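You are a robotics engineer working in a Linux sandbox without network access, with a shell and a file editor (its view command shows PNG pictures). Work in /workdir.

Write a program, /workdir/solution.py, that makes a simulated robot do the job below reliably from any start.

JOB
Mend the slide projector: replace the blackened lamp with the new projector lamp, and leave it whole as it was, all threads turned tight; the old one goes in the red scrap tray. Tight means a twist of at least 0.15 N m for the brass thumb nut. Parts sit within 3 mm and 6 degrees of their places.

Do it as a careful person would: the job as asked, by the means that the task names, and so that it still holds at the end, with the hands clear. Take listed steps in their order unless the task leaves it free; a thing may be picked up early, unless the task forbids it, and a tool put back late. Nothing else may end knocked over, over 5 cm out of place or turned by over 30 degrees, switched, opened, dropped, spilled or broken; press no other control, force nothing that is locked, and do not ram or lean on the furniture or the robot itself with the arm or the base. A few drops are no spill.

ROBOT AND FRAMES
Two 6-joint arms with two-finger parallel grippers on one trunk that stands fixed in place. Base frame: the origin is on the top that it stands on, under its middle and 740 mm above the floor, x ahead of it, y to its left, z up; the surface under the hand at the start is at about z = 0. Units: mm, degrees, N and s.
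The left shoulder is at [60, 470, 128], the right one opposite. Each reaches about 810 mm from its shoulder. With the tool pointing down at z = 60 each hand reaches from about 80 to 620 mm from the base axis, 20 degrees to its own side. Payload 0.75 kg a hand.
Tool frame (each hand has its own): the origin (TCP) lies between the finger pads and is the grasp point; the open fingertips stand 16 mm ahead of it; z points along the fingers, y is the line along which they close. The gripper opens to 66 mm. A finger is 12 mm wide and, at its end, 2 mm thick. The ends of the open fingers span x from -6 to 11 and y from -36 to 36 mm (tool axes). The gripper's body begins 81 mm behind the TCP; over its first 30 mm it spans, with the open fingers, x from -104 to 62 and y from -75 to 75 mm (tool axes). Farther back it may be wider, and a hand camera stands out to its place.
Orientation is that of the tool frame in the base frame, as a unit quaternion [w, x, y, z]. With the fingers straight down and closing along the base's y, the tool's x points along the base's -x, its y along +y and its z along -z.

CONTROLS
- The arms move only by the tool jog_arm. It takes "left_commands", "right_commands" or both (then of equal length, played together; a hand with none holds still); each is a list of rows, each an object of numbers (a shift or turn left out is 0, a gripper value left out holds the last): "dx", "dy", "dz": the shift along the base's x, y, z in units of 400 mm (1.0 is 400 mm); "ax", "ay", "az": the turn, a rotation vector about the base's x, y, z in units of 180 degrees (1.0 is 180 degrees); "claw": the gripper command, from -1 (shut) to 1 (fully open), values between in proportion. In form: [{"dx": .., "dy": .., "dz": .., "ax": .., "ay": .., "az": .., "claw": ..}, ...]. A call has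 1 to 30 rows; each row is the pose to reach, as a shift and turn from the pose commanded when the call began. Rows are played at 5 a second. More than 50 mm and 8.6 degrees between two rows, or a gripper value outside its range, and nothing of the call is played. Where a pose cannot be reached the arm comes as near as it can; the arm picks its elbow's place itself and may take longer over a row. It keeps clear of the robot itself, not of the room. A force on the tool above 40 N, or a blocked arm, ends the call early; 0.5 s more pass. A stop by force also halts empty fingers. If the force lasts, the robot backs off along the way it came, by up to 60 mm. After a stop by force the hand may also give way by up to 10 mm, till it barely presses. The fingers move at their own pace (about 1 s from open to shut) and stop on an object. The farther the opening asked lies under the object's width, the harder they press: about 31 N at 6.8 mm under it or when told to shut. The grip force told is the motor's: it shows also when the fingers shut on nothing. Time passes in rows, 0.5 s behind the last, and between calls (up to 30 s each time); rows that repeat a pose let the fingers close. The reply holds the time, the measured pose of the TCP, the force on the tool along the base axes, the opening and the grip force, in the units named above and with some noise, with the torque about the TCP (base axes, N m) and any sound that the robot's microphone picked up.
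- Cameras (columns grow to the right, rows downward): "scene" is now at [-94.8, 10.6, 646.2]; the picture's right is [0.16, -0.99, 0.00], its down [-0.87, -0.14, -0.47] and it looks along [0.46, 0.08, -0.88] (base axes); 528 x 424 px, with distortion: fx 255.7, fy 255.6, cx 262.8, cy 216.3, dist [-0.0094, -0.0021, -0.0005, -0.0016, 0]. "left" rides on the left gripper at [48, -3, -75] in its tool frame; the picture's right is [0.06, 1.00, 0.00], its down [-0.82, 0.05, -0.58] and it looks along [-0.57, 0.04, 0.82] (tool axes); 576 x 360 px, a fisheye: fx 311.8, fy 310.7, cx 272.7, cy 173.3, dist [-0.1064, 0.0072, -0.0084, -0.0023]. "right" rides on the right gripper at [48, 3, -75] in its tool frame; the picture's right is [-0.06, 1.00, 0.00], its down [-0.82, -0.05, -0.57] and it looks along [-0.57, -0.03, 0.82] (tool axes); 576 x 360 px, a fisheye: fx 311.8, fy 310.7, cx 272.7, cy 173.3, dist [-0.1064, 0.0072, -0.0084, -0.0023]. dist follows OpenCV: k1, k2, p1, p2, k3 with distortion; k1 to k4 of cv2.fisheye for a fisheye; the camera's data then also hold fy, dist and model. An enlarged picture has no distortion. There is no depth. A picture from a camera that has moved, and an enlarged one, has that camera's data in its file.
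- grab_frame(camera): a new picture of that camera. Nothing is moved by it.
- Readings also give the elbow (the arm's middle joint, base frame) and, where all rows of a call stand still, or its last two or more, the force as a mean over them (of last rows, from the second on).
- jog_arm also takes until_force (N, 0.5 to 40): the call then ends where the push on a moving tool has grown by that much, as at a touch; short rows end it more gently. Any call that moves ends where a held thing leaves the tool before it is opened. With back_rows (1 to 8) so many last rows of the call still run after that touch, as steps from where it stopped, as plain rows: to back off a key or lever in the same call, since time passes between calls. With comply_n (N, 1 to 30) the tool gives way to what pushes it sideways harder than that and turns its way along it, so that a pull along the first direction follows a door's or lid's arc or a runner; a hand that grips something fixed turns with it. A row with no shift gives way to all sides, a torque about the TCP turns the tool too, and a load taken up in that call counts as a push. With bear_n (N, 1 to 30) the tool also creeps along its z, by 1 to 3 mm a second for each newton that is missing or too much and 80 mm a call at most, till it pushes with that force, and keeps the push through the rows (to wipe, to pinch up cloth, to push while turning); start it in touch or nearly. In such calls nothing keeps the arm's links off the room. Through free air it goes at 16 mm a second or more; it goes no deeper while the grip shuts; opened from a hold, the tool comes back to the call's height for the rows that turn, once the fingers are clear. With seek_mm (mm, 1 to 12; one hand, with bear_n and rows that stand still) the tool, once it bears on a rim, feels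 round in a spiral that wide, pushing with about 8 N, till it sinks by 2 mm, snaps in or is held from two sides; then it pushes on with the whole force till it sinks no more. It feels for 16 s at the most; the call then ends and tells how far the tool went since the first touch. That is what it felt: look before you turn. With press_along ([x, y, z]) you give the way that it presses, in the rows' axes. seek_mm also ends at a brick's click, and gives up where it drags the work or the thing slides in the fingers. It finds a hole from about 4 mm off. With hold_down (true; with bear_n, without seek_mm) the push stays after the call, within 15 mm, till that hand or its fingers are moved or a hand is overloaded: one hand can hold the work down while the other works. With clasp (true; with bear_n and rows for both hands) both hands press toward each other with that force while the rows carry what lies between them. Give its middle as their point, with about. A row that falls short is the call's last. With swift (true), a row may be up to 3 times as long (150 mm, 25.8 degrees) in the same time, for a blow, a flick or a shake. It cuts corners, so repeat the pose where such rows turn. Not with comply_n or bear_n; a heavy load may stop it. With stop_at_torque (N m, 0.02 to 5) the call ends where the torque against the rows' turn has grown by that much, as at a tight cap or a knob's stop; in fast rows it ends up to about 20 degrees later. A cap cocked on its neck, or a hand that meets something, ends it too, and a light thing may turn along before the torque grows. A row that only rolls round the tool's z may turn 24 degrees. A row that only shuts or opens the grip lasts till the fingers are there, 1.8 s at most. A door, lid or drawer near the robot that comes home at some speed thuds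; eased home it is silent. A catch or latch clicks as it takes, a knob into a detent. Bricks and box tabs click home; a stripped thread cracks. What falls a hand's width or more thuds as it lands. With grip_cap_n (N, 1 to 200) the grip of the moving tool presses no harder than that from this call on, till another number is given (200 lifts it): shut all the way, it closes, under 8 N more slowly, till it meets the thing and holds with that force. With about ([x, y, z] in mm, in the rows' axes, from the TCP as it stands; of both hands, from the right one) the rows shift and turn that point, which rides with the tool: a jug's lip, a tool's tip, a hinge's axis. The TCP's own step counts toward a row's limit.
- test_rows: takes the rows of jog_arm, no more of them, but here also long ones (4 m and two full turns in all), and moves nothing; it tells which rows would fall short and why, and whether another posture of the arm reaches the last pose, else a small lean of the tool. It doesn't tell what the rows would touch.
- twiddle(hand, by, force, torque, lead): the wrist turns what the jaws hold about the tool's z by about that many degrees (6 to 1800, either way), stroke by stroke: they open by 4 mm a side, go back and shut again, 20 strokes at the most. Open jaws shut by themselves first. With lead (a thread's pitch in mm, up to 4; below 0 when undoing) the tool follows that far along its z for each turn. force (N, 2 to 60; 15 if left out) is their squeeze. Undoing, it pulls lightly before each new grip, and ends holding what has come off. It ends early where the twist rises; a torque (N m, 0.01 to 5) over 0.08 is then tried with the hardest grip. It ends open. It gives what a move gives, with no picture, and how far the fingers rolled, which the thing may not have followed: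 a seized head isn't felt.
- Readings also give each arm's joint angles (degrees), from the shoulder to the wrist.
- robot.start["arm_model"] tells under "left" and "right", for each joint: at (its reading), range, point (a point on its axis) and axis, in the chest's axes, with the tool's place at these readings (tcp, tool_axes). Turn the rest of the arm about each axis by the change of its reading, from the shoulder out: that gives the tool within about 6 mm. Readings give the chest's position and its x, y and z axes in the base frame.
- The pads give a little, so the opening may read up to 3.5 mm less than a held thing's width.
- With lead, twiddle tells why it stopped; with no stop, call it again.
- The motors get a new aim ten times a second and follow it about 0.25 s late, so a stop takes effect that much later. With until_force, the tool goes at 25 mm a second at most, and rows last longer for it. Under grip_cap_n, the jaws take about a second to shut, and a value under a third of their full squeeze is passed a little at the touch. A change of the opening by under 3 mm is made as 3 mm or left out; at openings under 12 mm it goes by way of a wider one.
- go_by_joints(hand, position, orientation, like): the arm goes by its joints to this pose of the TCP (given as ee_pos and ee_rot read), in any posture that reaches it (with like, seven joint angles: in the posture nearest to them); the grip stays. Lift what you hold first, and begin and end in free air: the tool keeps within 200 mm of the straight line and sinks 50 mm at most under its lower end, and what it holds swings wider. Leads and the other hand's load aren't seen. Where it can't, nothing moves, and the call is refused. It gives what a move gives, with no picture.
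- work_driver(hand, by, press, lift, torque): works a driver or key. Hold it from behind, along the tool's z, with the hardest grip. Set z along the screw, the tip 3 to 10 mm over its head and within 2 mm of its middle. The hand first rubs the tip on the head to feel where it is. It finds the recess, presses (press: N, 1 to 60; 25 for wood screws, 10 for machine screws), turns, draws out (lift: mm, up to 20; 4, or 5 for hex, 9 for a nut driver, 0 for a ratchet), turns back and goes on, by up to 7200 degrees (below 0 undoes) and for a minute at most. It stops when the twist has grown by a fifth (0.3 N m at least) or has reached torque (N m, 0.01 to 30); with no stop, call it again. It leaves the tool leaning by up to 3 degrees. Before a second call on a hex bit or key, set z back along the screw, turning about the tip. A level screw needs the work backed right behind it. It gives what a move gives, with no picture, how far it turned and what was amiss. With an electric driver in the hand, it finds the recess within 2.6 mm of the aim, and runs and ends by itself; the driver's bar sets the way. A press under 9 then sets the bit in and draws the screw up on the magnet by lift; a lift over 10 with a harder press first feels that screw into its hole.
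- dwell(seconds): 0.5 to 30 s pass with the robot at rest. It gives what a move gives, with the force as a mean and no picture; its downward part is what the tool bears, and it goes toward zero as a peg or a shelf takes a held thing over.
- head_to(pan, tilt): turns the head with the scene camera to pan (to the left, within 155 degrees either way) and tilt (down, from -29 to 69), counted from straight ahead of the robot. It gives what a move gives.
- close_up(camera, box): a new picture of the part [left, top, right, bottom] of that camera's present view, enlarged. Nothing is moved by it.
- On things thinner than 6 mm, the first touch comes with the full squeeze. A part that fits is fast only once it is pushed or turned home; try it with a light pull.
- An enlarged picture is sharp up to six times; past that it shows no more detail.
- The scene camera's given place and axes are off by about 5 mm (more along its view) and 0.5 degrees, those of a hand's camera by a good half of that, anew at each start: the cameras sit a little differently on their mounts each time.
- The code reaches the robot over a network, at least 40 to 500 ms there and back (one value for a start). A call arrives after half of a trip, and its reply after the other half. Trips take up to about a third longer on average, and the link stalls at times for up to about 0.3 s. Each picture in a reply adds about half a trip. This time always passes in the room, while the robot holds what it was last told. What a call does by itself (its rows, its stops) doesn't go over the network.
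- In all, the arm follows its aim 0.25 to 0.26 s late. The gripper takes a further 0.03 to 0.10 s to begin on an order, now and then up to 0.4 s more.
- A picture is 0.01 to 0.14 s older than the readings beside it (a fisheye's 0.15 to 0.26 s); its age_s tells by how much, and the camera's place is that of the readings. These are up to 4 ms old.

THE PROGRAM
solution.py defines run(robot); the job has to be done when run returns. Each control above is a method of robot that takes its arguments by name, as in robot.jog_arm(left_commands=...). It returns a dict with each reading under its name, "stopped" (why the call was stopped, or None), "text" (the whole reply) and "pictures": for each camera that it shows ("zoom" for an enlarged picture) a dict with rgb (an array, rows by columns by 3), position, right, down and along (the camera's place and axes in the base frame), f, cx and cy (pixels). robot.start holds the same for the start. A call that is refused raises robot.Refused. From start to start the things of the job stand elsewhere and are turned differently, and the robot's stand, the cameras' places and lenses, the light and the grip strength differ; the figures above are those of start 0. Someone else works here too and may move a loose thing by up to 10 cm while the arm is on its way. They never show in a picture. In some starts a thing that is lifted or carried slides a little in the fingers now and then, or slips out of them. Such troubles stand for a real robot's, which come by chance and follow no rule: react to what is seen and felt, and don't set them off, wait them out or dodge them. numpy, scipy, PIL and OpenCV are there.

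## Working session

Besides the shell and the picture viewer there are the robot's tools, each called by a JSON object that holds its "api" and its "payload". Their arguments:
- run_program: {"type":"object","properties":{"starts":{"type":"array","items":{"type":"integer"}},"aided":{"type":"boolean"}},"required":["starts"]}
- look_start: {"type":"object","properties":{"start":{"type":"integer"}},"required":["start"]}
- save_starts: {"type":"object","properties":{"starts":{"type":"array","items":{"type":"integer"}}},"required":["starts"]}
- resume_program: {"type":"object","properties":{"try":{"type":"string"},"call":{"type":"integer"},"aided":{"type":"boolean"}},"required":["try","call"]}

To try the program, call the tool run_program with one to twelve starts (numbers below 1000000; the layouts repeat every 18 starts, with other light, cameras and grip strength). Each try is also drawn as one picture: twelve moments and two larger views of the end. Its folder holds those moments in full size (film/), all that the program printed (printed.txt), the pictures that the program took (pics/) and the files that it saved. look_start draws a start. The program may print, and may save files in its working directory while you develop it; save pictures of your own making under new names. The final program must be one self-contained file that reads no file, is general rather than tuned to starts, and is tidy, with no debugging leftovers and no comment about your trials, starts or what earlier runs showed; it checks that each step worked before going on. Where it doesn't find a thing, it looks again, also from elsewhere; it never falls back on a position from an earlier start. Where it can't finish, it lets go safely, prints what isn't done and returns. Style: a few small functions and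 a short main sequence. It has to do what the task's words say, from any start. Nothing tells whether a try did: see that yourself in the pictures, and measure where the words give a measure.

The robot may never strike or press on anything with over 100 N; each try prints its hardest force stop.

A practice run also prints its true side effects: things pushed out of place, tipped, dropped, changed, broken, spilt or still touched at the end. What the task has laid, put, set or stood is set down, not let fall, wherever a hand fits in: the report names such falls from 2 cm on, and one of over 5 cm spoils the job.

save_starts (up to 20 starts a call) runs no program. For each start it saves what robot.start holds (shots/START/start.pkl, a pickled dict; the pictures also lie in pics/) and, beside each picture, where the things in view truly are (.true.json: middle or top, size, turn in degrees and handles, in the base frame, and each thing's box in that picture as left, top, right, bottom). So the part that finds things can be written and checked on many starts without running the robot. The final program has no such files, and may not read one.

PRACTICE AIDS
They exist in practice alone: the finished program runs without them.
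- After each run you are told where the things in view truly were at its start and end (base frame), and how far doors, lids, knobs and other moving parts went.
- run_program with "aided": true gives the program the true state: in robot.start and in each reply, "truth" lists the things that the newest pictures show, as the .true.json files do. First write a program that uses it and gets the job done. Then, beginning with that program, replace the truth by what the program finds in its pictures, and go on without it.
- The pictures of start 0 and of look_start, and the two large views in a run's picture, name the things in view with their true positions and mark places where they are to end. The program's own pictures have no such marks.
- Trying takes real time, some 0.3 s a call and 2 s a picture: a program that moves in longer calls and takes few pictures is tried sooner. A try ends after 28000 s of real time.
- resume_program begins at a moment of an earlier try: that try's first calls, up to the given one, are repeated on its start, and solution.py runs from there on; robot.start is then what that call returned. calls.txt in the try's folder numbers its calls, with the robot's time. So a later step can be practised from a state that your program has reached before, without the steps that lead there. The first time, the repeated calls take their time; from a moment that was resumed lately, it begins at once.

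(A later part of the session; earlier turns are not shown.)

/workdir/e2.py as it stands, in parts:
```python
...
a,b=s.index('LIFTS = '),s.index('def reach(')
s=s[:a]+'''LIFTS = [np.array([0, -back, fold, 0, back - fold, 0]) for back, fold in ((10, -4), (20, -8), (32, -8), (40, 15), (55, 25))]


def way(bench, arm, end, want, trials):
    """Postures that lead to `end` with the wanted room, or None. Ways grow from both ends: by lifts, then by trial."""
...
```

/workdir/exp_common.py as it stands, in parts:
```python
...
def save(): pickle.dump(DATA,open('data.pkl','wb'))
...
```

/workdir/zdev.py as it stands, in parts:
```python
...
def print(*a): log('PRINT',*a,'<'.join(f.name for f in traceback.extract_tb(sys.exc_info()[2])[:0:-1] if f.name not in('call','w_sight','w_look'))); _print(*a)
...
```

```bash
cd /workdir && cat src/i_main.py; cat xledge.py; ls runs | tail -5; diff -r src src_057
```

```text
# ---------------------------------------------------------------- the job

def lifts_by(bench, part, hold):
    """Whether the main arm has the reach and the room to lift a part off the projector by that hold."""
    goals = [raised(part.now() @ hold.T, height) for height in (0, CLEAR + 5 - part.seat[2, 3])]
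    rating = rate_path(bench, bench.main, goals, hold.width, [*bench.nuts, bench.hood, part])
    return rating is not None and rating[0] > -4


def prepare(bench):
    survey(bench)
    for part in (bench.hood, bench.baffle):
        part.holds = [hold for hold in part.holds if lifts_by(bench, part, hold)] or part.holds
    reserve(bench)


def take_off(bench, part):
    arm = bench.main
    if part.on is bench.projector:
        (unscrew if part in bench.nuts else pick)(bench, arm, part)
    if part.on is arm:
        park(bench, arm)


def throw_out(bench, lamp, can_wait=False):
    """Get the lamp into the tray. If it can wait, it may stay on the table till there is more room round it."""
    for _ in range(8):
        arm = next_arm(bench, lamp)
        if in_tray(bench, lamp):
            bench.reserved = []
            return
        if lamp.on is bench.projector:
            pick(bench, bench.main, lamp)
        elif lamp.on is None:
            pick_up(bench, lamp)
        elif lamp.on is arm and not by_foot(lamp):
            scrap(bench, arm)
        elif not (by_top(lamp) and hand_over(bench, lamp.on, lamp.side_holds[:12])):
            park(bench, lamp.on, shared=True)
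    if not (can_wait and lamp.on is None):
        raise Trouble('the old lamp is not in the tray')


def put_on(bench, part):
    arm = bench.main
    rest(bench, bench.other(arm))
    if part.on is not bench.projector:
        fetch(bench, part)
    elif part not in bench.nuts:
        pick(bench, arm, part)
    if part in bench.nuts:
        screw_on(bench, arm, part)
    else:
        seat(bench, arm)
    far, turn = misfit(bench, arm, part)
    if far > 2.4 or turn > 4:
        raise Trouble('the %s does not sit right' % part.name)


def steps_of(bench):
    """The job as (words, step, its arguments)."""
    covers = [*bench.nuts, bench.hood, bench.baffle, bench.chimney]
    return [('look round', prepare, ()),
            *[('take off the ' + part.name, take_off, (part,)) for part in covers],
            ('take out the old lamp', throw_out, (bench.old, True)),
            *[('fit the ' + part.name, put_on, (part,)) for part in (bench.new, *reversed(covers))],
            ('scrap the old lamp', throw_out, (bench.old,)),
            ('draw back', draw_back, ())]


def withdraw(arm):
    """Draw an empty hand back along its fingers; if they catch, try again with another opening."""
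    goal = backed(arm.now(), 35)
    if arm.joints_for(goal, arm.q) is None:
        return
    for width in (arm.width + 10, arm.width - 4) if arm.width > 15 else (0, 25):
        arm.jaws(width)
        if arm.feel(goal, -goal[:3, 2], 6, step=6) < 8:
            return arm.jaws(max(width, 30))
    raise Trouble('the %s hand is caught' % arm.side)


def back_off(bench, arm):
    if arm.held:
        at_projector = norm((arm.held.middle() - bench.projector.now()[:3, 3])[:2]) < 50
        with suppress(Trouble):
            arm.go(raised(arm.now(), max(CLEAR - arm.held.now()[2, 3], 0) if at_projector else 25), 6)
    elif np.abs(arm.q - REST).max() > 8:
        withdraw(arm)


def recover(bench):
    """After a trouble: draw the hands back, and find what was lost."""
    for arm in bench.arms:
        back_off(bench, arm)
    for thing in bench.things:
        if thing.lost:
            find_again(bench, thing)
            thing.lost = False


def attempt(bench, step, arguments, tries=7):
    """Tells whether the step got done."""
    for count in range(tries):
        for arm in bench.arms:
            arm.barred = arm.barred if count % 3 else []
        try:
            if count:
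                recover(bench)
            step(bench, *arguments)
            return True
        except (Trouble, bench.robot.Refused, ValueError, IndexError) as trouble:
            print('Trouble:', trouble)
    return False


def give_up(bench):
    """Set down what is held, on a free place or else right below the hand, and draw back."""
    for arm in bench.arms:
        if arm.held and not attempt(bench, park, (arm,), 2) and arm.held:
            with suppress(Trouble, bench.robot.Refused):
                arm.feel(raised(arm.now(), -arm.now()[2, 3]), -UP, 3)
                let_go(arm, None)
    attempt(bench, draw_back, (), 2)


def run(robot):
    bench = Bench(robot)
    steps = steps_of(bench)
    for i, (_, step, arguments) in enumerate(steps):
        if not attempt(bench, step, arguments):
            give_up(bench)
            print('Not done:', ', '.join(what for what, _, _ in steps[i:]))
            return
    print('Done.')

RNG = np.random.default_rng(OPT_SEED)
def truth_of(bench, key):
    r = bench.robot.grab_frame(camera='scene')
    return [(x['centre'], x['yaw'], x['tilt']) for x in r['truth'] if key in x['name']]
def lay(bench, nut, state):
    arm = bench.main
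    if not state:
        state.append(1); fetch(bench, nut)
        def places():
            for k in range(200):
                s = np.sign(nut.seat[1, 3])
                T = raised(bench.projector.now() @ touching(nut, flat(RNG.choice([-1, 1]) * RNG.uniform(18, 28), s * RNG.uniform(26, 34), 0, RNG.uniform(0, 360)) @ spin(1, 40) @ spin(2, -bearing(nut.T[1]) + 90) @ pose(-nut.centre)), 164)
                if bench.clearance(apply(T, nut.skin), bench.obstacles(arm)).min() > -3: yield T
        place, qs = best_place(bench, arm, nut, nut.T, places())
        swing(bench, arm, qs[-1]); arm.go(place @ inv(nut.T), 5)
        arm.release(None); arm.jaws(36); arm.go(backed(arm.now(), 40), 25); arm.jaws(0)
        log('LAID', nut.middle().round(), truth_of(bench, 'nut'))
        lose(nut)
    log('TRUTH', truth_of(bench, 'nut'), nut.middle().round(), nut.now()[:3, 2].round(2))
    fetch(bench, nut); park(bench, arm); log('TESTOK')
_so = steps_of
def steps_of(b): s = _so(b); return s[:11] + [('t', lay, (b.nuts[i], [])) for i in (0, 1, 0)]
057_start700022
057_start700023
058_start700022
060_start500021
061_start500021
diff -r src/b_fit.py src_057/b_fit.py
268,269c268,269
< def guesses(view, thing, parts, others, level, likely):
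<     """Poses of a thing on that level (with its parts, [(pieces, pose on it)]) that suit the colours, best first.
---
> def guesses(view, thing, parts, others, likely):
>     """Poses of a thing on the table (with its parts, [(pieces, pose on it)]) that suit the colours, best first.
280c280
<         height, period = level + apply(rest, thing.centre)[2], thing.period if rest[2, 2] ** 2 > 0.5 else 360
---
>         height, period = apply(rest, thing.centre)[2], thing.period if rest[2, 2] ** 2 > 0.5 else 360
283c283
<             T = raised(thing.resting(seed, yaw, rest), level)
---
>             T = thing.resting(seed, yaw, rest)
diff -r src/f_bench.py src_057/f_bench.py
81,82c81
<             swivel = 1 if thing in self.nuts else doubt + 4
<             return eye.now() @ pose(TIPS), np.array([doubt + 1.5, 0.5, doubt + 1.5, 1, swivel, 1.5])
---
>             return eye.now() @ pose(TIPS), np.array([doubt + 1.5, 0.5, doubt + 1.5, 1, doubt + 4, 1.5])
158,159c157,158
<     def may_be_at(self, thing, near, level, point):
<         """Whether a point is within reach, or near a given one, and a thing can lie there on that level."""
---
>     def may_be_at(self, thing, near, point):
>         """Whether a point is within reach, or near a given one, and not inside one of the large things."""
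161c160
<         shapes = [(t, t.now()) for t in self.known() if t in large and thing not in (t, t.on)]
---
>         shapes = [(t, t.T) for t in large if t is not thing and t.on is None and t.T is not None]
163,168c162
<         over, under = self.clearance(np.array([[*point[:2], level + z] for z in (7, -3)]), shapes)
<         return within and over > 5 and (level == 0 or under < 0)
< 
<     def ledges(self):
<         """The levels over the table that a small thing may have fallen on: the hood's top and the projector's base."""
<         return [self.hood.now()[2, 3] + 128, 34]
---
>         return within and self.clearance(np.array([[*point[:2], 4]]), shapes)[0] > 5
176,177c170,171
<     def spot(self, eye, thing, near=None, view=None, level=0):
<         """Find a thing on the table, or on a ledge, by its colours, and make sure of it by its edges."""
---
>     def spot(self, eye, thing, near=None, view=None):
>         """Find a thing on the table by its colours, and make sure of it by its edges."""
179,180c173
<         beneath = [self.projector, self.hood] if level else [self.board, self.tray]
<         others = self.scene(view, eye, [t for t in self.things if thing in (t, t.on)] + beneath)
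---
>         parts = [t for t in self.things if t.on is thing]
183,184c176,177
<         likely = partial(self.may_be_at, thing, near, level)
<         for T in guesses(view, thing, drawn, others, level, likely):
---
>         likely = partial(self.may_be_at, thing, near)
>         for T in guesses(view, thing, drawn, self.scene(view, eye, [thing, self.board, self.tray] + parts), likely):
diff -r src/g_moves.py src_057/g_moves.py
132c132
<     """Find a thing that lies about: from where the hand is, from the head, and then from elsewhere."""
---
>     """Find a thing that is on the table: from where the hand is, from the head, and then from elsewhere."""
142,143c142
<     small = thing.seat is not None and thing is not bench.hood
<     if small and any(bench.spot(bench.head, thing, level=z) for z in bench.ledges()) or look_round(bench, thing):
---
>     if look_round(bench, thing):
diff -r src/h_handle.py src_057/h_handle.py
51c51
<         seen.append((bench.look(arm, thing, 7., view) - 0.08 * (angle != 0), thing.T))
---
>         seen.append((bench.look(arm, thing, 7., view), thing.T))
```

```bash
cd /workdir && cat src/g_moves.py; sed -n 225,310p src/b_fit.py
```

```text
# ---------------------------------------------------------------- moving about

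REST = np.array([0., -25, 92, 0, 108, 0])
LIFTS = [np.array([0, -back, fold, 0, back - fold, 0])
         for back, fold in ((10, -4), (20, -8), (32, -8), (40, 15), (55, 25))]


def way(bench, arm, end, want, trials):
    """Postures that lead to `end` with the wanted room, or None. Ways grow from both ends: by lifts, then by trial."""
    ends, dice = np.array([arm.q, end]), np.random.default_rng(trials)
    tight = bench.rooms(arm, ends) - 1.5

    def clear(a, b):
        qs = np.linspace(a, b, int(np.abs((b - a) * (1, 1, 1, 0.6, 0.6, 0.3)).max() / 3) + 2)
        need = np.where(np.abs(qs[:, None] - ends).max(2) < 15, tight, want).min(1)
        return np.all(bench.rooms(arm, qs) >= np.minimum(need, want))

    if clear(*ends):
        return [end]
    grown = [[arm.q]], [[end]]
    for i in range(2 * len(LIFTS) + trials):
        mine, theirs = grown[i % 2], grown[1 - i % 2]
        if i < 2 * len(LIFTS):
            path, step = mine[0], LIFTS[i // 2]
        else:
            path = mine[dice.integers(len(mine))]
            step = dice.uniform() * dice.normal(LIFTS[1], (30, 15, 20, 30, 30, 80))
        q = np.clip(path[-1] + step, *(arm.chain.range + (3, -3)).T)
        if clear(path[-1], q):
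            mine.append(path + [q])
            for other in theirs[:6] if i < 2 * len(LIFTS) else sorted(theirs, key=lambda p: norm(p[-1] - q))[:2]:
                if clear(q, other[-1]):
                    whole = mine[-1] + other[::-1]
                    return (whole[::-1] if i % 2 else whole)[1:]
    return None


def swing(bench, arm, end):
    """To these joint angles by a clear way. If the arm is kept from them, they are barred to it for a while."""
    held, ways = arm.held, (way(bench, arm, end, *effort) for effort in ((7, 0), (2, 0), (5, 150), (-2, 400)))
    try:
        postures = next(filter(None, ways), None)
        if not postures:
            raise Trouble('the %s arm has no clear way' % arm.side)
        for q in postures:
            arm.swing(q)
    except Trouble:
        if arm.held is held:
            arm.barred.append(end)
        raise


def reach(bench, arm, goal, q):
    """To a pose and its posture: straight if it is near."""
    off = gap(arm.now(), goal)
    if norm(off[:3]) < 60 and norm(off[3:]) < 12:
        arm.go(goal, 15)
    else:
        swing(bench, arm, q)


def rest(bench, arm):
    if np.abs(arm.q - REST).max() > 8:
        swing(bench, arm, REST)


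def draw_back(bench):
    for arm in bench.arms:
        rest(bench, arm)


def choose(options, rate, what, spare=0):
    """The first option with room to spare, else the roomiest. rate(option) gives (room, postures) or None."""
    rated = []
    for option in options:
        rating = rate(option)
        if rating is not None:
            rated.append((rating[0], option, rating[1]))
            if rating[0] >= spare:
                break
    if not rated or max(r[0] for r in rated) < -4:
        raise Trouble('there is no room to ' + what)
    return max(rated, key=lambda r: r[0])[1:]


def rate_path(bench, arm, goals, width=None, skip=(), other=None):
    """Room along tool poses from the innermost to the outermost; at that one, the things in skip count too."""
    qs = arm.postures(goals)
    if qs is None:
        return None
    path = np.vstack([np.linspace(a, b, 3, endpoint=False) for a, b in zip(qs, qs[1:])] + [qs[-1:]])
    return min(bench.room(arm, path, width, skip, other), bench.room(arm, qs[-1], width, (), other)), qs


def facing(arm, point, roll, tilt, far):
    """A tool pose from which the camera sees the point from so far, just clear of the fingers."""
    ahead = arm.mount[:3, 3] + far * unit(arm.mount[:3, 2] - 0.08 * arm.mount[:3, 1])
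    return flat(*point, bearing(point - arm.chain.shoulder)) @ spin(1, -tilt) @ spin(2, roll) @ DOWN @ pose(-ahead)


def peer(bench, arm, point, far, rolls=(0, -60, 60, -120, 120), least=0):
    """Bring the camera to bear on a point, from so far or farther and tilted by at least so much."""
    def rate(T):
        q = arm.posture(T)
        return None if q is None else (bench.room(arm, q) - 15, q)
    views = [facing(arm, point, roll, tilt, far + more)
             for more, tilt, roll in product((0, 40, 80, 130), range(least, 60, 12), rolls)]
    swing(bench, arm, choose(views, rate, 'look')[1])


# ---------------------------------------------------------------- getting to know the bench

def nearest_arm(bench, point):
    return min(bench.arms, key=lambda arm: norm((point - arm.chain.shoulder)[:2]))


def look_round(bench, thing):
    """Turn the head to both sides in search of a thing, and back. Tells whether it is found."""
    side = np.sign(thing.middle()[1] or 1) if thing.T is not None else 1
    found = False
    for pan in (70, 140, -70, -140):
        if not found:
            bench.head.turn(side * pan, 68)
            found = bench.spot(bench.head, thing)
    bench.head.turn(*bench.robot.start['head pan, tilt'])
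    return found


def find(bench, thing, arm=None):
    """Find a thing that lies about: from where the hand is, from the head, and then from elsewhere."""
    near = thing.middle() if thing.T is not None else None
    if arm and not arm.held and bench.spot(arm, thing, near):
        return
    empty = [arm for arm in bench.arms if not arm.held]
    for aside in (empty, bench.arms):
        for arm in aside:
            rest(bench, arm)
        if bench.spot(bench.head, thing):
            return
    small = thing.seat is not None and thing is not bench.hood
    if small and any(bench.spot(bench.head, thing, level=z) for z in bench.ledges()) or look_round(bench, thing):
        return
    places = [t.middle() for t in (thing, bench.board, bench.projector) if t.T is not None]
    places += [np.array([x, y, 0.]) for x in (300, 120) for y in (-250, 250)]
    for place, rolls in product(places, ((0, -40, 40), (100, -100, 140, -140))):
        arm = nearest_arm(bench, place)
        with suppress(Trouble):
            rest(bench, bench.other(arm))
            peer(bench, arm, place * (1, 1, 0), 300, rolls)
            if not arm.held and bench.spot(arm, thing):
                return
    raise Trouble('the %s is not to be found' % thing.name)


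def find_again(bench, thing):
    """Find a thing that fell or was moved: back on its seat, caught above it, or on the table."""
    last = thing.middle()
    on_table = thing.resting(last, bearing(thing.now()[:, 0]), thing.rests[0])
    if thing.seat is not None and norm((last - apply(bench.projector.now() @ thing.seat, thing.centre))[:2]) < 60:
        thing.on, thing.T = bench.projector, thing.seat
        draw_back(bench)
        for height in (0, *thing.mouths):
            thing.T = raised(thing.seat, height)
            with suppress(Trouble):
                return bench.sight(bench.head, thing)
        if bench.projector.lost and thing is not bench.hood:
            lose(bench.projector)
    thing.on, thing.T = None, on_table
    find(bench, thing)


def calibrate(bench, arm):
    """Look at the projector from several sides, to learn where hand and camera truly are."""
    arm.jaws(30)
    bench.sight_fingers(arm)
    arm.jaws(66)
    views = [((0, 30), 0, 290, 7.), ((80, 50), 0, 220, 5.), ((0, 30), 24, 220, 3.),
             ((-80, -50), 0, 220, 3.), ((130, -130, 0), 0, 220, 3.)]
    for rolls, least, far, doubt in views:
        peer(bench, arm, apply(bench.projector.now(), (20, 0, 130)), far, rolls, least)
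        bench.sight(arm, doubt=doubt, radius=0.4 * far)
    rest(bench, arm)


def survey(bench):
    """Find the projector, measure all cameras against it, and then find the rest."""
    head = bench.head
    draw_back(bench)
    view = head.wide()
    if not bench.spot(head, bench.projector, view=view):
        find(bench, bench.projector)
    bench.sight(head, doubt=4., radius=140)
    bench.map_table(view)
    bench.main = nearest_arm(bench, bench.hood.middle())
    for arm in (bench.main, bench.other(bench.main)):
        calibrate(bench, arm)
    view = head.wide()
    missing = [t for t in (bench.tray, bench.board, bench.new) if not bench.spot(head, t, view=view)]
    bench.map_table(view)
    for thing in missing:
        try:
            find(bench, thing)
        except Trouble:
            if thing is not bench.board:
                raise
    q = apply(inv(view.T), spots)
    uv = view.pixels(q).round().astype(int)
    uv = uv[view.inside(uv) & (q[:, 2] > 50)]
    seen = view.hues[uv[:, 1], uv[:, 0]] if len(uv) > 100 else view.hues[::4, ::4].reshape(-1, 3)
    seen = seen[seen[:, 2] > np.percentile(seen[:, 2], 80) - 0.6]
    hue = np.median(seen, 0)
    for reach in (0.12, 0.08, 0.05, 0.05):
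        off = np.linalg.norm(seen[:, :2] - hue[:2], axis=1)
        hue = np.median(seen[off <= max(reach, off.min())], 0)
    return hue


def tinted(view, table, tint):
    """For each pixel, from 0 to 1, how well it shows this tint."""
    off = view.hues - table.astype(np.float32)
    light = np.clip(2.5 * off[..., 2] + 2.6, 0, 1)
    if tint == 'dark':
        return 1 - np.clip(2.5 * off[..., 2] + 1.7, 0, 1)
    if tint == 'table':
        return light * np.exp(-0.5 * ((off[..., :2] ** 2).sum(2) / 0.04 ** 2 + (np.maximum(off[..., 2], 0) / 0.2) ** 2))
    want = np.float32(TINTS[tint])
    much = np.clip(off[..., :2] @ want / (want @ want), 0.7, 1.7)
    near = np.exp(-0.5 * ((off[..., :2] - much[..., None] * want) ** 2).sum(2) / (0.02 + 0.2 * norm(want)) ** 2)
    return near * light if tint == 'steel' else near


def paint(view, scene, value=lambda piece: 1):
    """A picture of scene = [(pieces, pose in the camera's frame)], each piece with its value."""
    out = np.zeros((view.h, view.w), np.uint8)
    pieces = [(s, apply(T, s.pts)) for some, T in scene for s in some if isinstance(s, Solid)]
    for s, q in sorted(pieces, key=lambda p: -np.linalg.norm(p[1], axis=1).mean()):
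        if q[:, 2].max() > 20:
            uv = np.clip(view.pixels(q), -4000, 4000).round().astype(np.int32)
            cv2.fillConvexPoly(out, cv2.convexHull(uv), value(s))
    return out


def on_level(view, uv, z):
    """Where the ray through a pixel is at this height."""
    ray = view.T[:3, :3] @ view.rays(np.asarray(uv, float))
    return view.T[:3, 3] + ray * (z - view.T[2, 3]) / min(ray[2], -0.05)


def guesses(view, thing, parts, others, level, likely):
    """Poses of a thing on that level (with its parts, [(pieces, pose on it)]) that suit the colours, best first.

    others: what else is known to be in the picture; likely(point) tells where the thing may be."""
    values, table, eye = {tint: i + 1 for i, tint in enumerate(TINTS)}, table_hue(view), inv(view.T)
    covered = cv2.dilate(paint(view, others), np.ones((3, 3))) > 0
    maps = {values[tint]: np.where(covered, 0, 2 * tinted(view, table, tint) ** 0.5 - 1).astype(np.float32)
            for tint in {s.tint for some, _ in parts for s in some if s.tint}}
    _, _, stats, centres = cv2.connectedComponentsWithStats(np.uint8(maps[values[thing.tint]] > 0.3))
    blobs = [centres[i] for i in np.argsort(-stats[:, 4]) if i and stats[i, 4] > 5]
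    rated = []
    for rest in thing.rests:
        height, period = level + apply(rest, thing.centre)[2], thing.period if rest[2, 2] ** 2 > 0.5 else 360
        seeds = [p for p in (on_level(view, uv, height) for uv in blobs[:60]) if likely(p)]
        for seed, yaw in product(seeds[:5], np.arange(0, max(period, 1), 12)):
            T = raised(thing.resting(seed, yaw, rest), level)
            drawn = paint(view, [(some, eye @ T @ at) for some, at in parts], lambda s: values.get(s.tint, 99))
            cover, shift = slide(drawn, maps)
            rated.append((cover, pose(on_level(view, view.pixels(apply(eye, seed)) + shift, seed[2]) - seed) @ T))
    distinct = []
    for cover, T in sorted(rated, key=lambda g: -g[0]):
        apart = all(norm(gap(T, other) * np.repeat((1, 0.8), 3)) > 30 for other in distinct)
        if len(distinct) < 4 and cover > 0.05 and apart and likely(apply(T, thing.centre)):
            distinct.append(T)
    return distinct


def slide(drawn, maps):
    """How well, from -1 to 1, a drawing's values can be laid on their maps, and the shift that does it."""
    x, y, w, h = cv2.boundingRect(drawn)
    if w * h < 9 or w * h > drawn.size * 0.9:
        return -1., np.zeros(2)
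    r, total, weight = int(0.5 * max(w, h)) + 2, 0, 0
    for value, m in maps.items():
        mask = np.float32(drawn[y:y + h, x:x + w] == value)
        if mask.any():
            window = cv2.getRectSubPix(m, (w + 2 * r, h + 2 * r), (x + (w - 1) / 2, y + (h - 1) / 2))
            total = total + cv2.matchTemplate(window, mask, cv2.TM_CCORR) / mask.sum() ** 0.7
            weight += mask.sum() ** 0.3
    if not weight:
        return -1., np.zeros(2)
    _, best, _, at = cv2.minMaxLoc(total)
    return best / weight, np.array(at, float) - r
```

```bash
cd /workdir && ls runs/061_start500021; grep -n -v "^ *[0-9.]* *\(jog\|go_by\)" runs/061_start500021/log.txt | cut -c1-200 | head -120
```

```text
calls.txt
film
film.png
ims.pkl
log.txt
pics
printed.txt
q.pkl
raw.pkl
solution.py
states.pkl
1:===== STEP 11 lay ['thumb nut', ''] t 0 cpu 0
2:712.9 l jaws<approach<grip P[  3.2   1.5 220.9] ln[1.6 0.2] j6 -10 lag[ 0.6 -2.5 10.5 -0.1] F[-0.5, -0.1, -3.5] Mz0.0 w37.7/0.1  
3:714.1 l swing<swing<reach P[-54.3  -6.9 291.9] ln[2.  0.2] j6 -10 lag F[1.0, 0.0, -3.2] Mz-0.04 w37.7/0.0  
4:717.1 l swing<swing<reach B[  0.5 179.2  91.8] ln[-0.7 -1. ] j6 160 lag F[1.1, -0.6, 2.5] Mz-0.06 w37.7/0.0  
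5:  FIT0 l look<measure<approach 0.83 n173 0.2s  | thumb nut 0.77 [ 0.4 -0.1 -0.4 -0.4 -0.2  0.8]
6:   -> thumb nut [  0.3 179.2  17.8] axis [0.01 0.02 1.  ] yaw 59 err [-5.3  0.8 -1.8] tilt [0, 0]
7:718.4 l jaws<approach<grip B[  0.6 179.6  91.4] ln[-0.7 -1. ] j6 160 lag[-1.4 -0.8  1.2  0. ] F[0.3, -0.7, 2.1] Mz-0.05 w37.7/0.1  
8:719.6 l go<reach<approach B[  1.6 179.9  58.5] ln[-0.6 -1.3] j6 160 lag[-1.9 -1.  -0.5  0.2] F[-0.3, -0.4, 2.8] Mz-0.06 w37.7/0.0  
9:  FIT1 l look<measure<approach 0.77 n235 0.0s  | thumb nut 0.62 [ 0.  -0.7 -0.8  0.2  0.2 -0. ]
10:   -> thumb nut [  0.3 178.5  17. ] axis [0.01 0.02 1.  ] yaw 59 err [-5.3  1.5 -1. ] tilt [0, 0]
11:720.9 l go<settle<approach B[  0.3 180.   56.5] ln[-0.8 -1.2] j6 160 lag[-1.2 -1.8  0.7  0.1] F[-0.5, 0.0, 2.2] Mz-0.04 w37.7/0.0  
12:721.9 l go<feel<grip B[  0.5 178.7  48.4] ln[-0.7 -1.3] j6 160 lag[-0.5 -0.6 -0.4  0.1] F[0.0, -0.9, 2.3] Mz-0.03 w37.7/0.1  
13:722.8 l go<feel<grip B[  0.9 178.5  39.3] ln[-0.7 -1.1] j6 160 lag[-0.9 -0.5 -0.4 -0.1] F[-0.4, -1.5, 2.7] Mz-0.03 w37.7/0.1  
14:723.6 l go<feel<grip B[  0.7 178.5  30.7] ln[-0.6 -1.2] j6 160 lag[-1.1 -0.7  0.  -0.1] F[0.3, -1.3, 2.9] Mz-0.04 w37.7/0.1  
15:725.2 l jaws<grasp<grip B[  0.7 179.5  29.5] ln[-0.5 -1. ] j6 160 lag[-1.1 -1.7  1.1 -0.1] F[0.0, -1.9, 3.7] Mz-0.04 w22.8/17.6  
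16:726.0 l jaws<grasp<grip B[  0.7 179.5  29.5] ln[-0.5 -1. ] j6 160 lag[-1.1 -1.7  1.1  0. ] F[0.2, -1.8, 3.6] Mz-0.04 w22.8/17.4  
17:728.1 l go<lift_out<pick B[  0.2 179.5  38.1] ln[-0.6 -0.7] j6 160 lag[-1.7 -8.   9.8 -0.1] F[0.6, 0.1, -4.8] Mz0.03 w22.8/17.5  
18:729.3 l go<lift_out<pick B[  0.2 179.6  58.3] ln[-0.5 -0.8] j6 161 lag[-1.  -7.7 11.  -0.1] F[0.4, 0.0, -3.8] Mz0.07 w22.8/18.0  
19:  FIT2 l look<check_hold<lift_out 0.82 n244 0.0s  | thumb nut 0.57 [ 0.  -0.5 -0.6 -0.5 -0.   0.1]
20:   -> thumb nut [  0.3 178.4  46.2] axis [0.02 0.01 1.  ] yaw 59 inhand [-1.6  0.5 11.7] [ 0.   -0.01 -1.  ] err [-5.3  1.6 -1.2] tilt [0, 0]
21:731.6 l carry<swing<swing B[  4.3 197.5 125. ] ln[-0.6 -1. ] j6 160 lag[-1.1 -4.9 11.2  0. ] F[0.7, -0.1, -4.6] Mz0.06 w22.8/17.9  
22:732.5 l swing<swing<lay B[  4.2 197.3 126.1] ln[-0.6 -1. ] j6 160 lag F[0.4, 0.3, -4.2] Mz0.06 w22.8/17.9  
23:737.3 l carry<swing<swing B[ 70.2 214.6 204.8] ln[19.1  4. ] j6 44 lag[-0.4 -2.3  9.1 -0.7] F[0.9, 0.6, -4.1] Mz0.02 w22.8/17.8  
24:742.0 l carry<swing<swing B[122.8 252.6 301.4] ln[34.5 10.2] j6 -67 lag[ 1.   0.   8.1 -0.5] F[0.5, -0.1, -4.0] Mz0.0 w22.8/18.2  
25:742.8 l swing<swing<lay B[122.9 252.5 302.3] ln[34.6 10. ] j6 -67 lag F[1.0, 0.9, -3.4] Mz0.06 w22.8/17.1  
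26:744.9 l carry<swing<swing P[-22.5 -34.8 232.2] ln[-1.2 36.7] j6 -67 lag[ 1.  -0.4  2.2  0.1] F[-0.7, -1.2, 1.4] Mz0.07 w22.8/17.7  
27:745.7 l swing<swing<lay P[-22.5 -34.5 231.5] ln[-1.1 36.7] j6 -67 lag F[0.6, 0.1, 1.1] Mz-0.07 w22.8/17.8  
28:748.2 l go<lay<<module> P[-21.4 -37.1 191.1] ln[-0.9 36.5] j6 -62 lag[ 2.8  1.1 -0.8  0.8] F[-3.3, -0.3, 6.5] Mz-0.06 w22.8/18.8  
29:749.7 l jaws<lay<<module> P[-21.4 -37.4 190.4] ln[-0.9 36.5] j6 -62 lag[ 3.1  1.1 -0.1  0.8] F[0.9, 0.7, -0.6] Mz-0.03 w35.7/0.1  
30:750.7 l go<lay<<module> P[-20.  -61.1 220.8] ln[-1.1 36.4] j6 -63 lag[-3.1 -2.5  5.6 -0.2] F[3.2, 4.7, -1.9] Mz0.01 w35.7/0.0  
31:752.8 l jaws<lay<<module> P[-20.1 -62.1 221.6] ln[-1.1 36.5] j6 -63 lag[-2.1 -2.5  4.8 -0.2] F[1.5, 5.0, -2.1] Mz-0.01 w0.0/5.4  
32:LAID [123. 192. 182.] [([115.0, 194.0, 174.0], 100.0, 90), ([336.0, 142.0, 16.0], 9.0, 0)]
33:PRINT Trouble: the thumb nut is not where it should be lose<lay
34:753.8 l jaws<withdraw<back_off P[-19.9 -62.2 221.7] ln[-1.3 36.4] j6 -63 lag[-2.  -2.3  4.7 -0.3] F[1.7, 3.2, -1.4] Mz0.01 w0.0/4.9  
35:754.9 l go<feel<withdraw P[-19.7 -63.9 226.9] ln[-1.3 36.5] j6 -63 lag[-3.  -3.1  4.9 -0.3] F[2.0, 3.3, -2.6] Mz-0.03 w0.0/4.7  
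36:755.9 l go<feel<withdraw P[-19.8 -68.8 231. ] ln[-1.3 36.4] j6 -63 lag[-2.4 -2.8  5.2 -0.2] F[2.5, 3.9, -1.7] Mz-0.03 w0.0/5.4  
37:757.0 l go<feel<withdraw B[ 80.3 183.1 236. ] ln[35.8  6.9] j6 -63 lag[-2.  -2.7  5.  -0.1] F[2.1, 4.4, -2.4] Mz-0.07 w0.0/5.6  
38:758.0 l go<feel<withdraw B[ 77.5 182.1 239.6] ln[35.9  6.9] j6 -63 lag[-2.6 -2.3  6.1 -0.2] F[2.5, 4.5, -2.9] Mz-0.02 w0.0/5.2  
39:759.1 l go<feel<withdraw B[ 72.7 181.4 244.7] ln[35.9  6.9] j6 -63 lag[-1.6 -2.2  5.7 -0.2] F[2.7, 3.9, -2.8] Mz-0.06 w0.0/5.4  
40:760.0 l go<feel<withdraw B[ 69.7 180.8 248.1] ln[35.8  6.7] j6 -63 lag[-1.5 -1.7  6.9 -0.1] F[2.6, 4.7, -2.5] Mz-0.12 w0.0/5.1  
41:761.6 l jaws<withdraw<back_off B[ 69.7 180.7 248.2] ln[35.8  6.6] j6 -63 lag[-1.5 -1.6  6.8 -0. ] F[0.5, 1.0, -0.2] Mz-0.02 w29.9/0.1  
42:764.7 l swing<swing<rest B[285.7 467.1 346.9] ln[ 6.7 -1.1] j6 -0 lag F[-0.4, -1.1, -3.8] Mz-0.01 w29.9/0.0  
43:  FIT3 h sight<find_again<recover 0.72 n726 0.1s cam [-1.4 -0.1  1.6  0.   0.1 -0.1] | thumb nut 0.41 [ 0.2  1.1 -0.   4.2 -0.8  0. ] | hood 0.88 [-0.5  0.2  0.2 -0.1 -0.  -0.3]
44:  FIT4 h sight<find_again<recover 0.75 n693 0.1s cam [-1.9 -0.1  1.4  0.   0.2 -0.1] | thumb nut 0.50 [ 1.4 -0.1  0.7 -0.2  2.8 -0.1] | hood 0.90 [-0.6  0.2  0.2 -0.1 -0.  -0.3]
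45:783.0 l swing<swing<peer B[ 94.5 292.1 182.3] ln[0.2 0.1] j6 2 lag F[1.0, -4.1, 1.5] Mz-0.05 w29.9/0.0  
46:785.5 l swing<swing<peer B[ 31.  146.1 180.1] ln[0.1 0.1] j6 118 lag F[1.0, 5.6, -1.9] Mz-0.05 w29.9/0.0  
47:788.5 l swing<swing<rest B[286.4 466.7 346.4] ln[ 6.9 -1.1] j6 0 lag F[0.1, -1.5, -3.5] Mz0.07 w29.9/0.0  
48:790.3 r swing<swing<peer B[ 157.  -377.4  184. ] ln[ 0.2 -0. ] j6 -1 lag F[2.5, 1.0, 2.4] Mz-0.04 w44.5/0.0  
49:793.1 r swing<swing<peer B[ 314.7 -377.9  182.2] ln[-0.  -0.1] j6 123 lag F[-3.1, 0.2, -2.8] Mz-0.08 w44.5/0.1  
50:795.8 r swing<swing<rest B[ 282.4 -467.4  339.4] ln[5.5 2.6] j6 0 lag F[-0.2, 1.7, -3.0] Mz0.05 w44.5/0.1  
51:798.4 l swing<swing<peer B[ 75.4 162.2 180. ] ln[0.  0.1] j6 53 lag F[0.8, -0.7, 1.8] Mz-0.05 w29.9/0.0  
52:800.2 l swing<swing<peer B[ 75.9  58.1 180.3] ln[-0.1  0.2] j6 114 lag F[0.3, 6.3, -2.4] Mz-0.07 w29.9/0.0  
53:803.1 l swing<swing<rest B[285.8 466.9 345.6] ln[ 6.8 -1. ] j6 -0 lag F[3.1, -1.1, 4.3] Mz0.11 w29.9/0.0  
54:804.9 r swing<swing<peer B[ 220.9 -316.   182.7] ln[-0.1 -0.4] j6 -0 lag F[3.5, 2.3, 1.7] Mz0.04 w44.5/0.1  
55:807.5 r swing<swing<peer B[ 379.1 -317.8  182.9] ln[-0.1 -0.2] j6 118 lag F[-5.1, -2.0, -1.0] Mz-0.1 w44.5/0.0  
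56:  FIT5 r look<spot<find 0.45 n80 1.3s  | thumb nut 0.59 [ 1.5 -0.1 -1.2  0.8  1.  -0.6]
57:   -> thumb nut [-44.7 161.8  10.5] axis [ 0.65 -0.72  0.26] yaw -48 err [-13.3   3.2   5.5] tilt [180, 0]
58:  FIT6 r look<spot<find 0.88 n106 0.0s  | thumb nut 0.91 [ 3.7 -2.3  1.4 -0.4 -0.2 -0.6]
59:   -> thumb nut [-42.4 160.6  16.9] axis [ 0.   -0.01 -1.  ] yaw 179 err [-15.6   4.4  -0.9] tilt [180, 0]
60:  FIT7 r look<spot<find 0.41 n131 1.3s  | thumb nut 0.52 [ 2.1 -1.7 -1.  -3.4 -3.9 -2.4]
61:   -> thumb nut [-37.3 153.7  11.7] axis [-0.67  0.74  0.  ] yaw 132 err [-20.7  11.3   4.3] tilt [180, 0]
62:  FIT8 r look<spot<find 0.68 n50 0.7s  | thumb nut 0.88 [-5.2  8.   8.9  0.1  0.2 -0.9]
63:   -> thumb nut [-51.3 170.9  24.4] axis [ 0. -0.  1.] yaw -1 err [-6.7 -5.9 -8.4] tilt [180, 0]
64:TRUTH [([-58.0, 165.0, 16.0], 110.0, 180), ([336.0, 142.0, 16.0], 9.0, 0)] [-42. 161.  17.] [ 0.   -0.01 -1.  ]
65:814.5 r swing<swing<rest B[ 282.6 -467.1  340.2] ln[5.3 2.5] j6 0 lag F[0.0, 0.8, -3.1] Mz0.08 w44.5/0.1  
66:816.1 l jaws<approach<grip B[283.9 467.2 344.9] ln[ 6.4 -1. ] j6 -0 lag[0.  0.2 3.7 0. ] F[0.1, -0.5, -1.1] Mz0.0 w26.9/0.0  
67:818.7 l swing<swing<reach B[143.5 466.8 428.9] ln[19.4 -0.8] j6 1 lag F[0.2, 1.3, -3.7] Mz-0.11 w26.9/0.0  
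68:820.7 l swing<swing<reach B[ 91.9 604.8 542.4] ln[24.5 35.4] j6 85 lag F[0.0, 0.4, -7.8] Mz-0.1 w26.9/0.0  
69:REFUSED go_by_joints it found no way there; nothing moved swing<swing<swing
70:   from [ 12. -42.  62. -55. 123.  85.] to [ 61. -41.   0. 110. -88.  67.  78.]
71:REFUSED go_by_joints it found no way there; nothing moved swing<swing<swing
72:   from [ 12. -42.  62. -55. 123.  85.] to [ 37. -41.   0.  86. -72.  95.  82.]
73:822.1 l swing<swing<swing B[171.7 605.2 550.2] ln[31.3 38.9] j6 82 lag F[-0.4, 0.2, 3.0] Mz-0.12 w26.9/0.1  
74:823.3 l swing<swing<swing B[244.3 568.  552.4] ln[40.6 36.8] j6 82 lag F[0.9, 0.1, 2.2] Mz0.0 w26.9/0.1  
75:REFUSED go_by_joints it found no way there; nothing moved swing<swing<swing
76:   from [ 36. -42.  85. -71.  95.  82.] to [ 62. -41.   0. 110. -89.  67.  79.]
77:824.5 l swing<swing<swing B[300.4 490.  547.9] ln[50.8 26.1] j6 81 lag F[1.5, 0.7, 2.2] Mz-0.01 w26.9/0.0  
78:825.7 l swing<swing<swing B[318.3 379.3 524.5] ln[56.7  5.8] j6 79 lag F[1.1, -0.5, 3.1] Mz0.07 w26.9/0.1  
79:827.6 l swing<swing<swing B[-14.3 175.1 190.1] ln[ -9.7 -52.7] j6 74 lag F[0.9, -0.6, 1.9] Mz0.03 w26.9/0.0  
80:829.0 l swing<swing<reach B[-17.2 204.7  73.3] ln[-21.3 -36.2] j6 70 lag F[-0.6, -1.1, 1.7] Mz0.03 w26.9/0.0  
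81:  FIT9 l look<measure<approach 0.74 n242 0.6s  | thumb nut 0.68 [-10.2   5.2   3.7   1.1  -0.5   1.2]
82:   -> thumb nut [-52.6 165.8  20.6] axis [ 0.01  0.01 -1.  ] yaw -179 err [-5.4 -0.8 -4.6] tilt [180, 0]
83:PRINT Trouble: there is no room to take the thumb nut choose<best_hold<approach<grip<pick<pick_up<fetch<lay
84:831.9 l jaws<withdraw<back_off B[-17.6 206.1  72. ] ln[-21.4 -35.9] j6 70 lag[ 0.1 -1.2  2.   0.4] F[0.2, -1.5, -0.4] Mz-0.04 w37.1/0.1  
85:833.3 l go<feel<withdraw B[-15.4 205.9  80. ] ln[-21.5 -36.3] j6 76 lag[-0.2 -5.6  8.9  0.1] F[1.4, -0.1, -2.1] Mz-0.07 w37.1/0.1  
86:834.3 l go<feel<withdraw B[-14.1 211.5  83.7] ln[-21.7 -36.4] j6 79 lag[ 0.7 -0.9  2.6  0.3] F[0.0, -5.2, -0.1] Mz0.08 w37.1/0.0  
87:835.4 l go<feel<withdraw B[-12.3 214.   88.2] ln[-21.5 -36.5] j6 84 lag[ 1.4 -5.7  8.8  0.2] F[-0.7, 1.2, -4.2] Mz0.03 w37.1/0.1  
88:836.4 l go<feel<withdraw B[ -9.3 218.8  91.2] ln[-21.5 -36.3] j6 88 lag[ 0.4 -0.4  2.9  0.2] F[-0.7, -4.2, -1.0] Mz0.04 w37.1/0.1  
89:837.3 l go<feel<withdraw B[ -6.6 222.1  94.9] ln[-21.7 -36.3] j6 90 lag[-0.1 -0.   3.3  0.4] F[-1.1, -5.2, 0.5] Mz0.08 w37.1/0.0  
90:838.1 l go<feel<withdraw B[ -5.6 224.7  97.4] ln[-21.5 -36.2] j6 93 lag[ 0.4 -0.2  3.4  0.3] F[-0.8, -3.9, -0.7] Mz0.02 w37.1/0.1  
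91:839.0 l jaws<withdraw<back_off B[ -5.6 224.9  97.3] ln[-21.6 -36.2] j6 92 lag[ 0.4 -0.4  3.5  0.4] F[-0.4, -3.6, 0.1] Mz0.06 w37.1/0.0  
92:TRUTH [([-58.0, 165.0, 16.0], 110.0, 180), ([336.0, 142.0, 16.0], 9.0, 0)] [-53. 166.  21.] [ 0.01  0.01 -1.  ]
93:842.0 l swing<swing<peer B[ 80.1 189.7 281.8] ln[  4.  -56.7] j6 87 lag F[-1.3, 1.2, -2.4] Mz-0.07 w37.1/0.1  
94:845.0 l swing<swing<peer B[ 25.4 239.  186. ] ln[ -4.2 -11.1] j6 -76 lag F[0.5, 3.1, -3.2] Mz0.06 w37.1/0.0  
95:846.2 l swing<swing<peer B[ 21.7 205.1 129.9] ln[ -4.4 -10.8] j6 -77 lag F[-0.4, -0.4, 2.2] Mz-0.04 w37.1/0.1  
96:  FIT10 l look<check<look_over 0.83 n255 0.2s  | thumb nut 0.71 [ 0.8 -1.5 -2.4 -0.9  1.4 -0.7]
97:   -> thumb nut [-51.8 164.4  18.2] axis [-0.01 -0.   -1.  ] yaw 180 err [-6.2  0.6 -2.2] tilt [180, 0]
98:848.9 l jaws<approach<grip B[ 22.8 204.7 128.8] ln[ -4.1 -10.9] j6 -76 lag[-0.2 -1.1  1.3  0. ] F[0.2, 0.2, 1.3] Mz-0.06 w27.5/0.0  
99:850.7 l swing<swing<reach B[ 29.5 287.3 235.7] ln[ -4.7 -10.9] j6 -77 lag F[0.3, 0.5, -3.5] Mz-0.05 w27.5/0.1  
100:853.5 l swing<swing<reach B[ 21.1 172.8 145.2] ln[ -8.6 -48.2] j6 69 lag F[-0.6, -1.5, 0.1] Mz0.04 w27.5/0.1  
101:854.6 l swing<swing<reach B[-24.3 208.2  75. ] ln[-21.1 -36.4] j6 74 lag F[1.2, -0.7, 1.3] Mz0.06 w27.5/0.0  
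102:  FIT11 l look<measure<approach 0.78 n238 0.3s  | thumb nut 0.68 [-2.5  1.3  0.  -0.1  0.2 -0.9]
103:   -> thumb nut [-54.2 165.7  18.2] axis [-0.01 -0.01 -1.  ] yaw 179 err [-3.8 -0.7 -2.2] tilt [180, 0]
104:856.7 l jaws<approach<grip B[-25.1 208.6  74.5] ln[-21.2 -36.2] j6 74 lag[-1.6  0.4  0.3 -0.4] F[1.1, -1.2, 2.3] Mz0.07 w27.5/0.0  
105:858.0 l go<reach<approach B[-39.5 188.   53. ] ln[-22.3 -36.1] j6 43 lag[-4.  -6.7  5.2 -0.3] F[1.8, 5.0, 1.4] Mz0.03 w27.5/0.1  
106:  FIT12 l look<measure<approach 0.75 n304 0.0s  | thumb nut 0.49 [ 0.  -1.8  1.2 -0.5  0.3  0. ]
107:  FIT13 l look<look<measure 0.82 n235 0.2s  | thumb nut 0.77 [ 0.7 -0.2  2.2  1.  -0.7 -0.1]
108:   -> thumb nut [-53.5 165.5  20.4] axis [-0.    0.01 -1.  ] yaw 179 err [-4.5 -0.5 -4.4] tilt [180, 0]
109:   -> thumb nut [-53.5 165.5  20.4] axis [-0.    0.01 -1.  ] yaw 179 err [-4.5 -0.5 -4.4] tilt [180, 0]
110:859.7 l go<feel<grip B[-43.5 181.   47.4] ln[-21.6 -35.7] j6 39 lag[-2.8 -7.1  5.6 -0.5] F[2.3, 4.1, 1.4] Mz-0.03 w27.5/0.0  
111:860.8 l go<feel<grip B[-47.1 174.1  41.4] ln[-21.7 -35.6] j6 34 lag[-3.7 -5.9  5.9 -0.4] F[0.6, 3.0, 1.7] Mz0.07 w27.5/0.0  
112:861.7 l go<feel<grip B[-49.2 170.6  36.4] ln[-21.8 -35.6] j6 30 lag[-4.  -6.5  6.3 -0.3] F[2.0, 3.9, 2.1] Mz0.05 w27.5/0.1  
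113:863.3 l jaws<grasp<grip B[-50.9 169.5  37. ] ln[-21.9 -35.6] j6 30 lag[-2.3 -5.4  5.7 -0.1] F[-0.3, 4.0, 1.5] Mz0.09 w12.6/17.7  
114:864.1 l jaws<grasp<grip B[-51.  169.5  37.1] ln[-21.9 -35.6] j6 30 lag[-2.2 -5.3  5.6 -0.1] F[0.6, 1.7, 0.8] Mz0.11 w12.6/17.0  
115:865.8 l go<lift_out<pick B[-51.1 169.   46.5] ln[-22.1 -35.3] j6 39 lag[-1.8 -7.6  9.6  0.6] F[0.1, 0.0, -4.0] Mz-0.05 w12.6/17.4  
116:867.2 l go<lift_out<pick B[-50.9 168.4  67.4] ln[-21.7 -35.9] j6 56 lag[-2.9 -6.3 10.6 -0.5] F[1.9, 0.7, -1.0] Mz-0.06 w12.6/17.2  
117:  FIT14 l look<check_hold<lift_out 0.86 n279 0.0s  | thumb nut 0.72 [ 1.  -0.5  0.  -0.1  0.4  0.2]
118:   -> thumb nut [-53.9 163.6  50.6] axis [ 0.01  0.01 -1.  ] yaw -121 inhand [ 5.8 -0.5 10.6] [0.74 0.   0.67] err [-4.1 -0.6 -3.6] tilt [180, 0]
119:892.6 l carry<swing<swing B[-41.2 160.7  79.3] ln[-18.9 -38.1] j6 57 lag[-1.9 -7.4 12.1 -0. ] F[2.0, 0.2, -1.6] Mz-0.04 w12.6/18.0  
120:893.4 l swing<swing<swing B[-41.  160.7  80.2] ln[-18.8 -38.1] j6 59 lag F[1.0, 0.2, -3.0] Mz-0.07 w12.6/17.6  
```

```bash
cd /workdir && cat mont.py; head -90 runs/061_start500021/calls.txt | tail -5 | cut -c1-150; grep -n "close_up\|grab_frame\|head_to" runs/061_start500021/calls.txt | awk -F: '$1>519' | head -40 | cut -c1-140; ls runs/061_start500021/pics | head -30
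```

```text
"""mont.py RUN first last out [width] : the pictures taken in calls first..last, labelled by call"""
import sys,glob,os
from PIL import Image, ImageDraw
run=sys.argv[1]; lo,hi=int(sys.argv[2]),int(sys.argv[3])
fs=sorted(glob.glob(f'runs/{run}/pics/*.png'),key=lambda f:int(os.path.basename(f).split('_')[0]))
fs=[f for f in fs if not os.path.basename(f).startswith('000')]
cs=[l.split() for l in open(f'runs/{run}/calls.txt') if 'close_up' in l or 'grab_frame' in l]
sel=[(f,c) for f,c in zip(fs,cs) if lo<=int(c[0])<=hi]
W=int(sys.argv[5]) if len(sys.argv)>5 else 260; H=W; n=len(sel); c=1560//W; r=(n+c-1)//c
im=Image.new('RGB',(W*min(c,n),H*r))
for i,(f,k) in enumerate(sel):
    p=Image.open(f).convert('RGB'); p.thumbnail((W,H))
    ImageDraw.Draw(p).text((3,3),f'c{k[0]} {k[1]}s '+os.path.basename(f)[:-4],fill=(255,255,0))
    im.paste(p,(W*(i%c),H*(i//c)))
im.save(sys.argv[4])
print(n,len(fs),len(cs))
86 139.8 s jog_arm
87 140.8 s jog_arm
88 141.7 s jog_arm
89 142.6 s jog_arm
90 143.4 s jog_arm
523:523 717.2 s close_up
526:526 719.8 s close_up
535:535 729.5 s close_up
547:547 752.9 s grab_frame
557:557 764.8 s close_up
558:558 765.1 s close_up
559:559 765.4 s grab_frame
560:560 765.7 s grab_frame
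561:561 766.0 s grab_frame
562:562 766.2 s grab_frame
563:563 768.1 s head_to
564:564 768.2 s grab_frame
565:565 768.5 s grab_frame
566:566 770.5 s head_to
567:567 770.6 s grab_frame
568:568 770.8 s grab_frame
569:569 774.5 s head_to
570:570 774.6 s grab_frame
571:571 774.8 s grab_frame
572:572 776.9 s head_to
573:573 777.0 s grab_frame
574:574 777.3 s grab_frame
575:575 780.3 s head_to
576:576 780.5 s grab_frame
578:578 783.1 s grab_frame
580:580 785.7 s grab_frame
583:583 790.4 s grab_frame
585:585 793.2 s grab_frame
588:588 798.5 s grab_frame
590:590 800.4 s grab_frame
593:593 805.0 s grab_frame
595:595 807.6 s grab_frame
596:596 807.9 s close_up
597:597 811.4 s grab_frame
608:608 829.2 s close_up
617:617 839.1 s grab_frame
621:621 846.3 s close_up
626:626 854.8 s close_up
629:629 858.1 s close_up
630:630 858.4 s close_up
1001_scene.json
1001_scene.png
1002_scene.json
1002_scene.png
1004_scene.json
1004_scene.png
1005_scene.json
1005_scene.png
1007_scene.json
1007_scene.png
1009_left.json
1009_left.png
1010_zoom.json
1010_zoom.png
1012_left.json
1012_left.png
1013_zoom.json
1013_zoom.png
1016_right.json
1016_right.png
1018_right.json
1018_right.png
1021_left.json
1021_left.png
1024_left.json
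1024_left.png
1027_right.json
1027_right.png
1029_right.json
1029_right.png
```

```bash
cd /workdir && ls runs/061_start500021/pics | grep png | sort -n | head -30 | tr '\n' ' '; python3 - <<'E'
from PIL import Image, ImageDraw
import glob,os
d='runs/061_start500021/pics/'
fs=sorted(glob.glob(d+'*.png'),key=lambda f:int(os.path.basename(f).split('_')[0]))
sel=[f for f in fs if 540<int(os.path.basename(f).split('_')[0])<600][:8]
print(sel)
im=Image.new('RGB',(4*400,2*340))
for i,f in enumerate(sel):
    p=Image.open(f).convert('RGB'); p.thumbnail((400,340)); ImageDraw.Draw(p).text((3,3),os.path.basename(f),fill=(255,255,0)); im.paste(p,(400*(i%4),340*(i//4)))
im.save('pics/a.png')
E
```

```text
571_zoom.png 575_zoom.png 578_zoom.png 587_zoom.png 600_scene.png 610_zoom.png 611_zoom.png 612_scene.png 613_scene.png 614_scene.png 615_scene.png 617_scene.png 618_scene.png 620_scene.png 621_scene.png 623_scene.png 624_scene.png 626_scene.png 627_scene.png 629_scene.png 631_left.png 633_left.png 636_right.png 638_right.png 641_left.png 643_left.png 646_right.png 648_right.png 649_zoom.png 650_scene.png ['runs/061_start500021/pics/571_zoom.png', 'runs/061_start500021/pics/575_zoom.png', 'runs/061_start500021/pics/578_zoom.png', 'runs/061_start500021/pics/587_zoom.png']
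```

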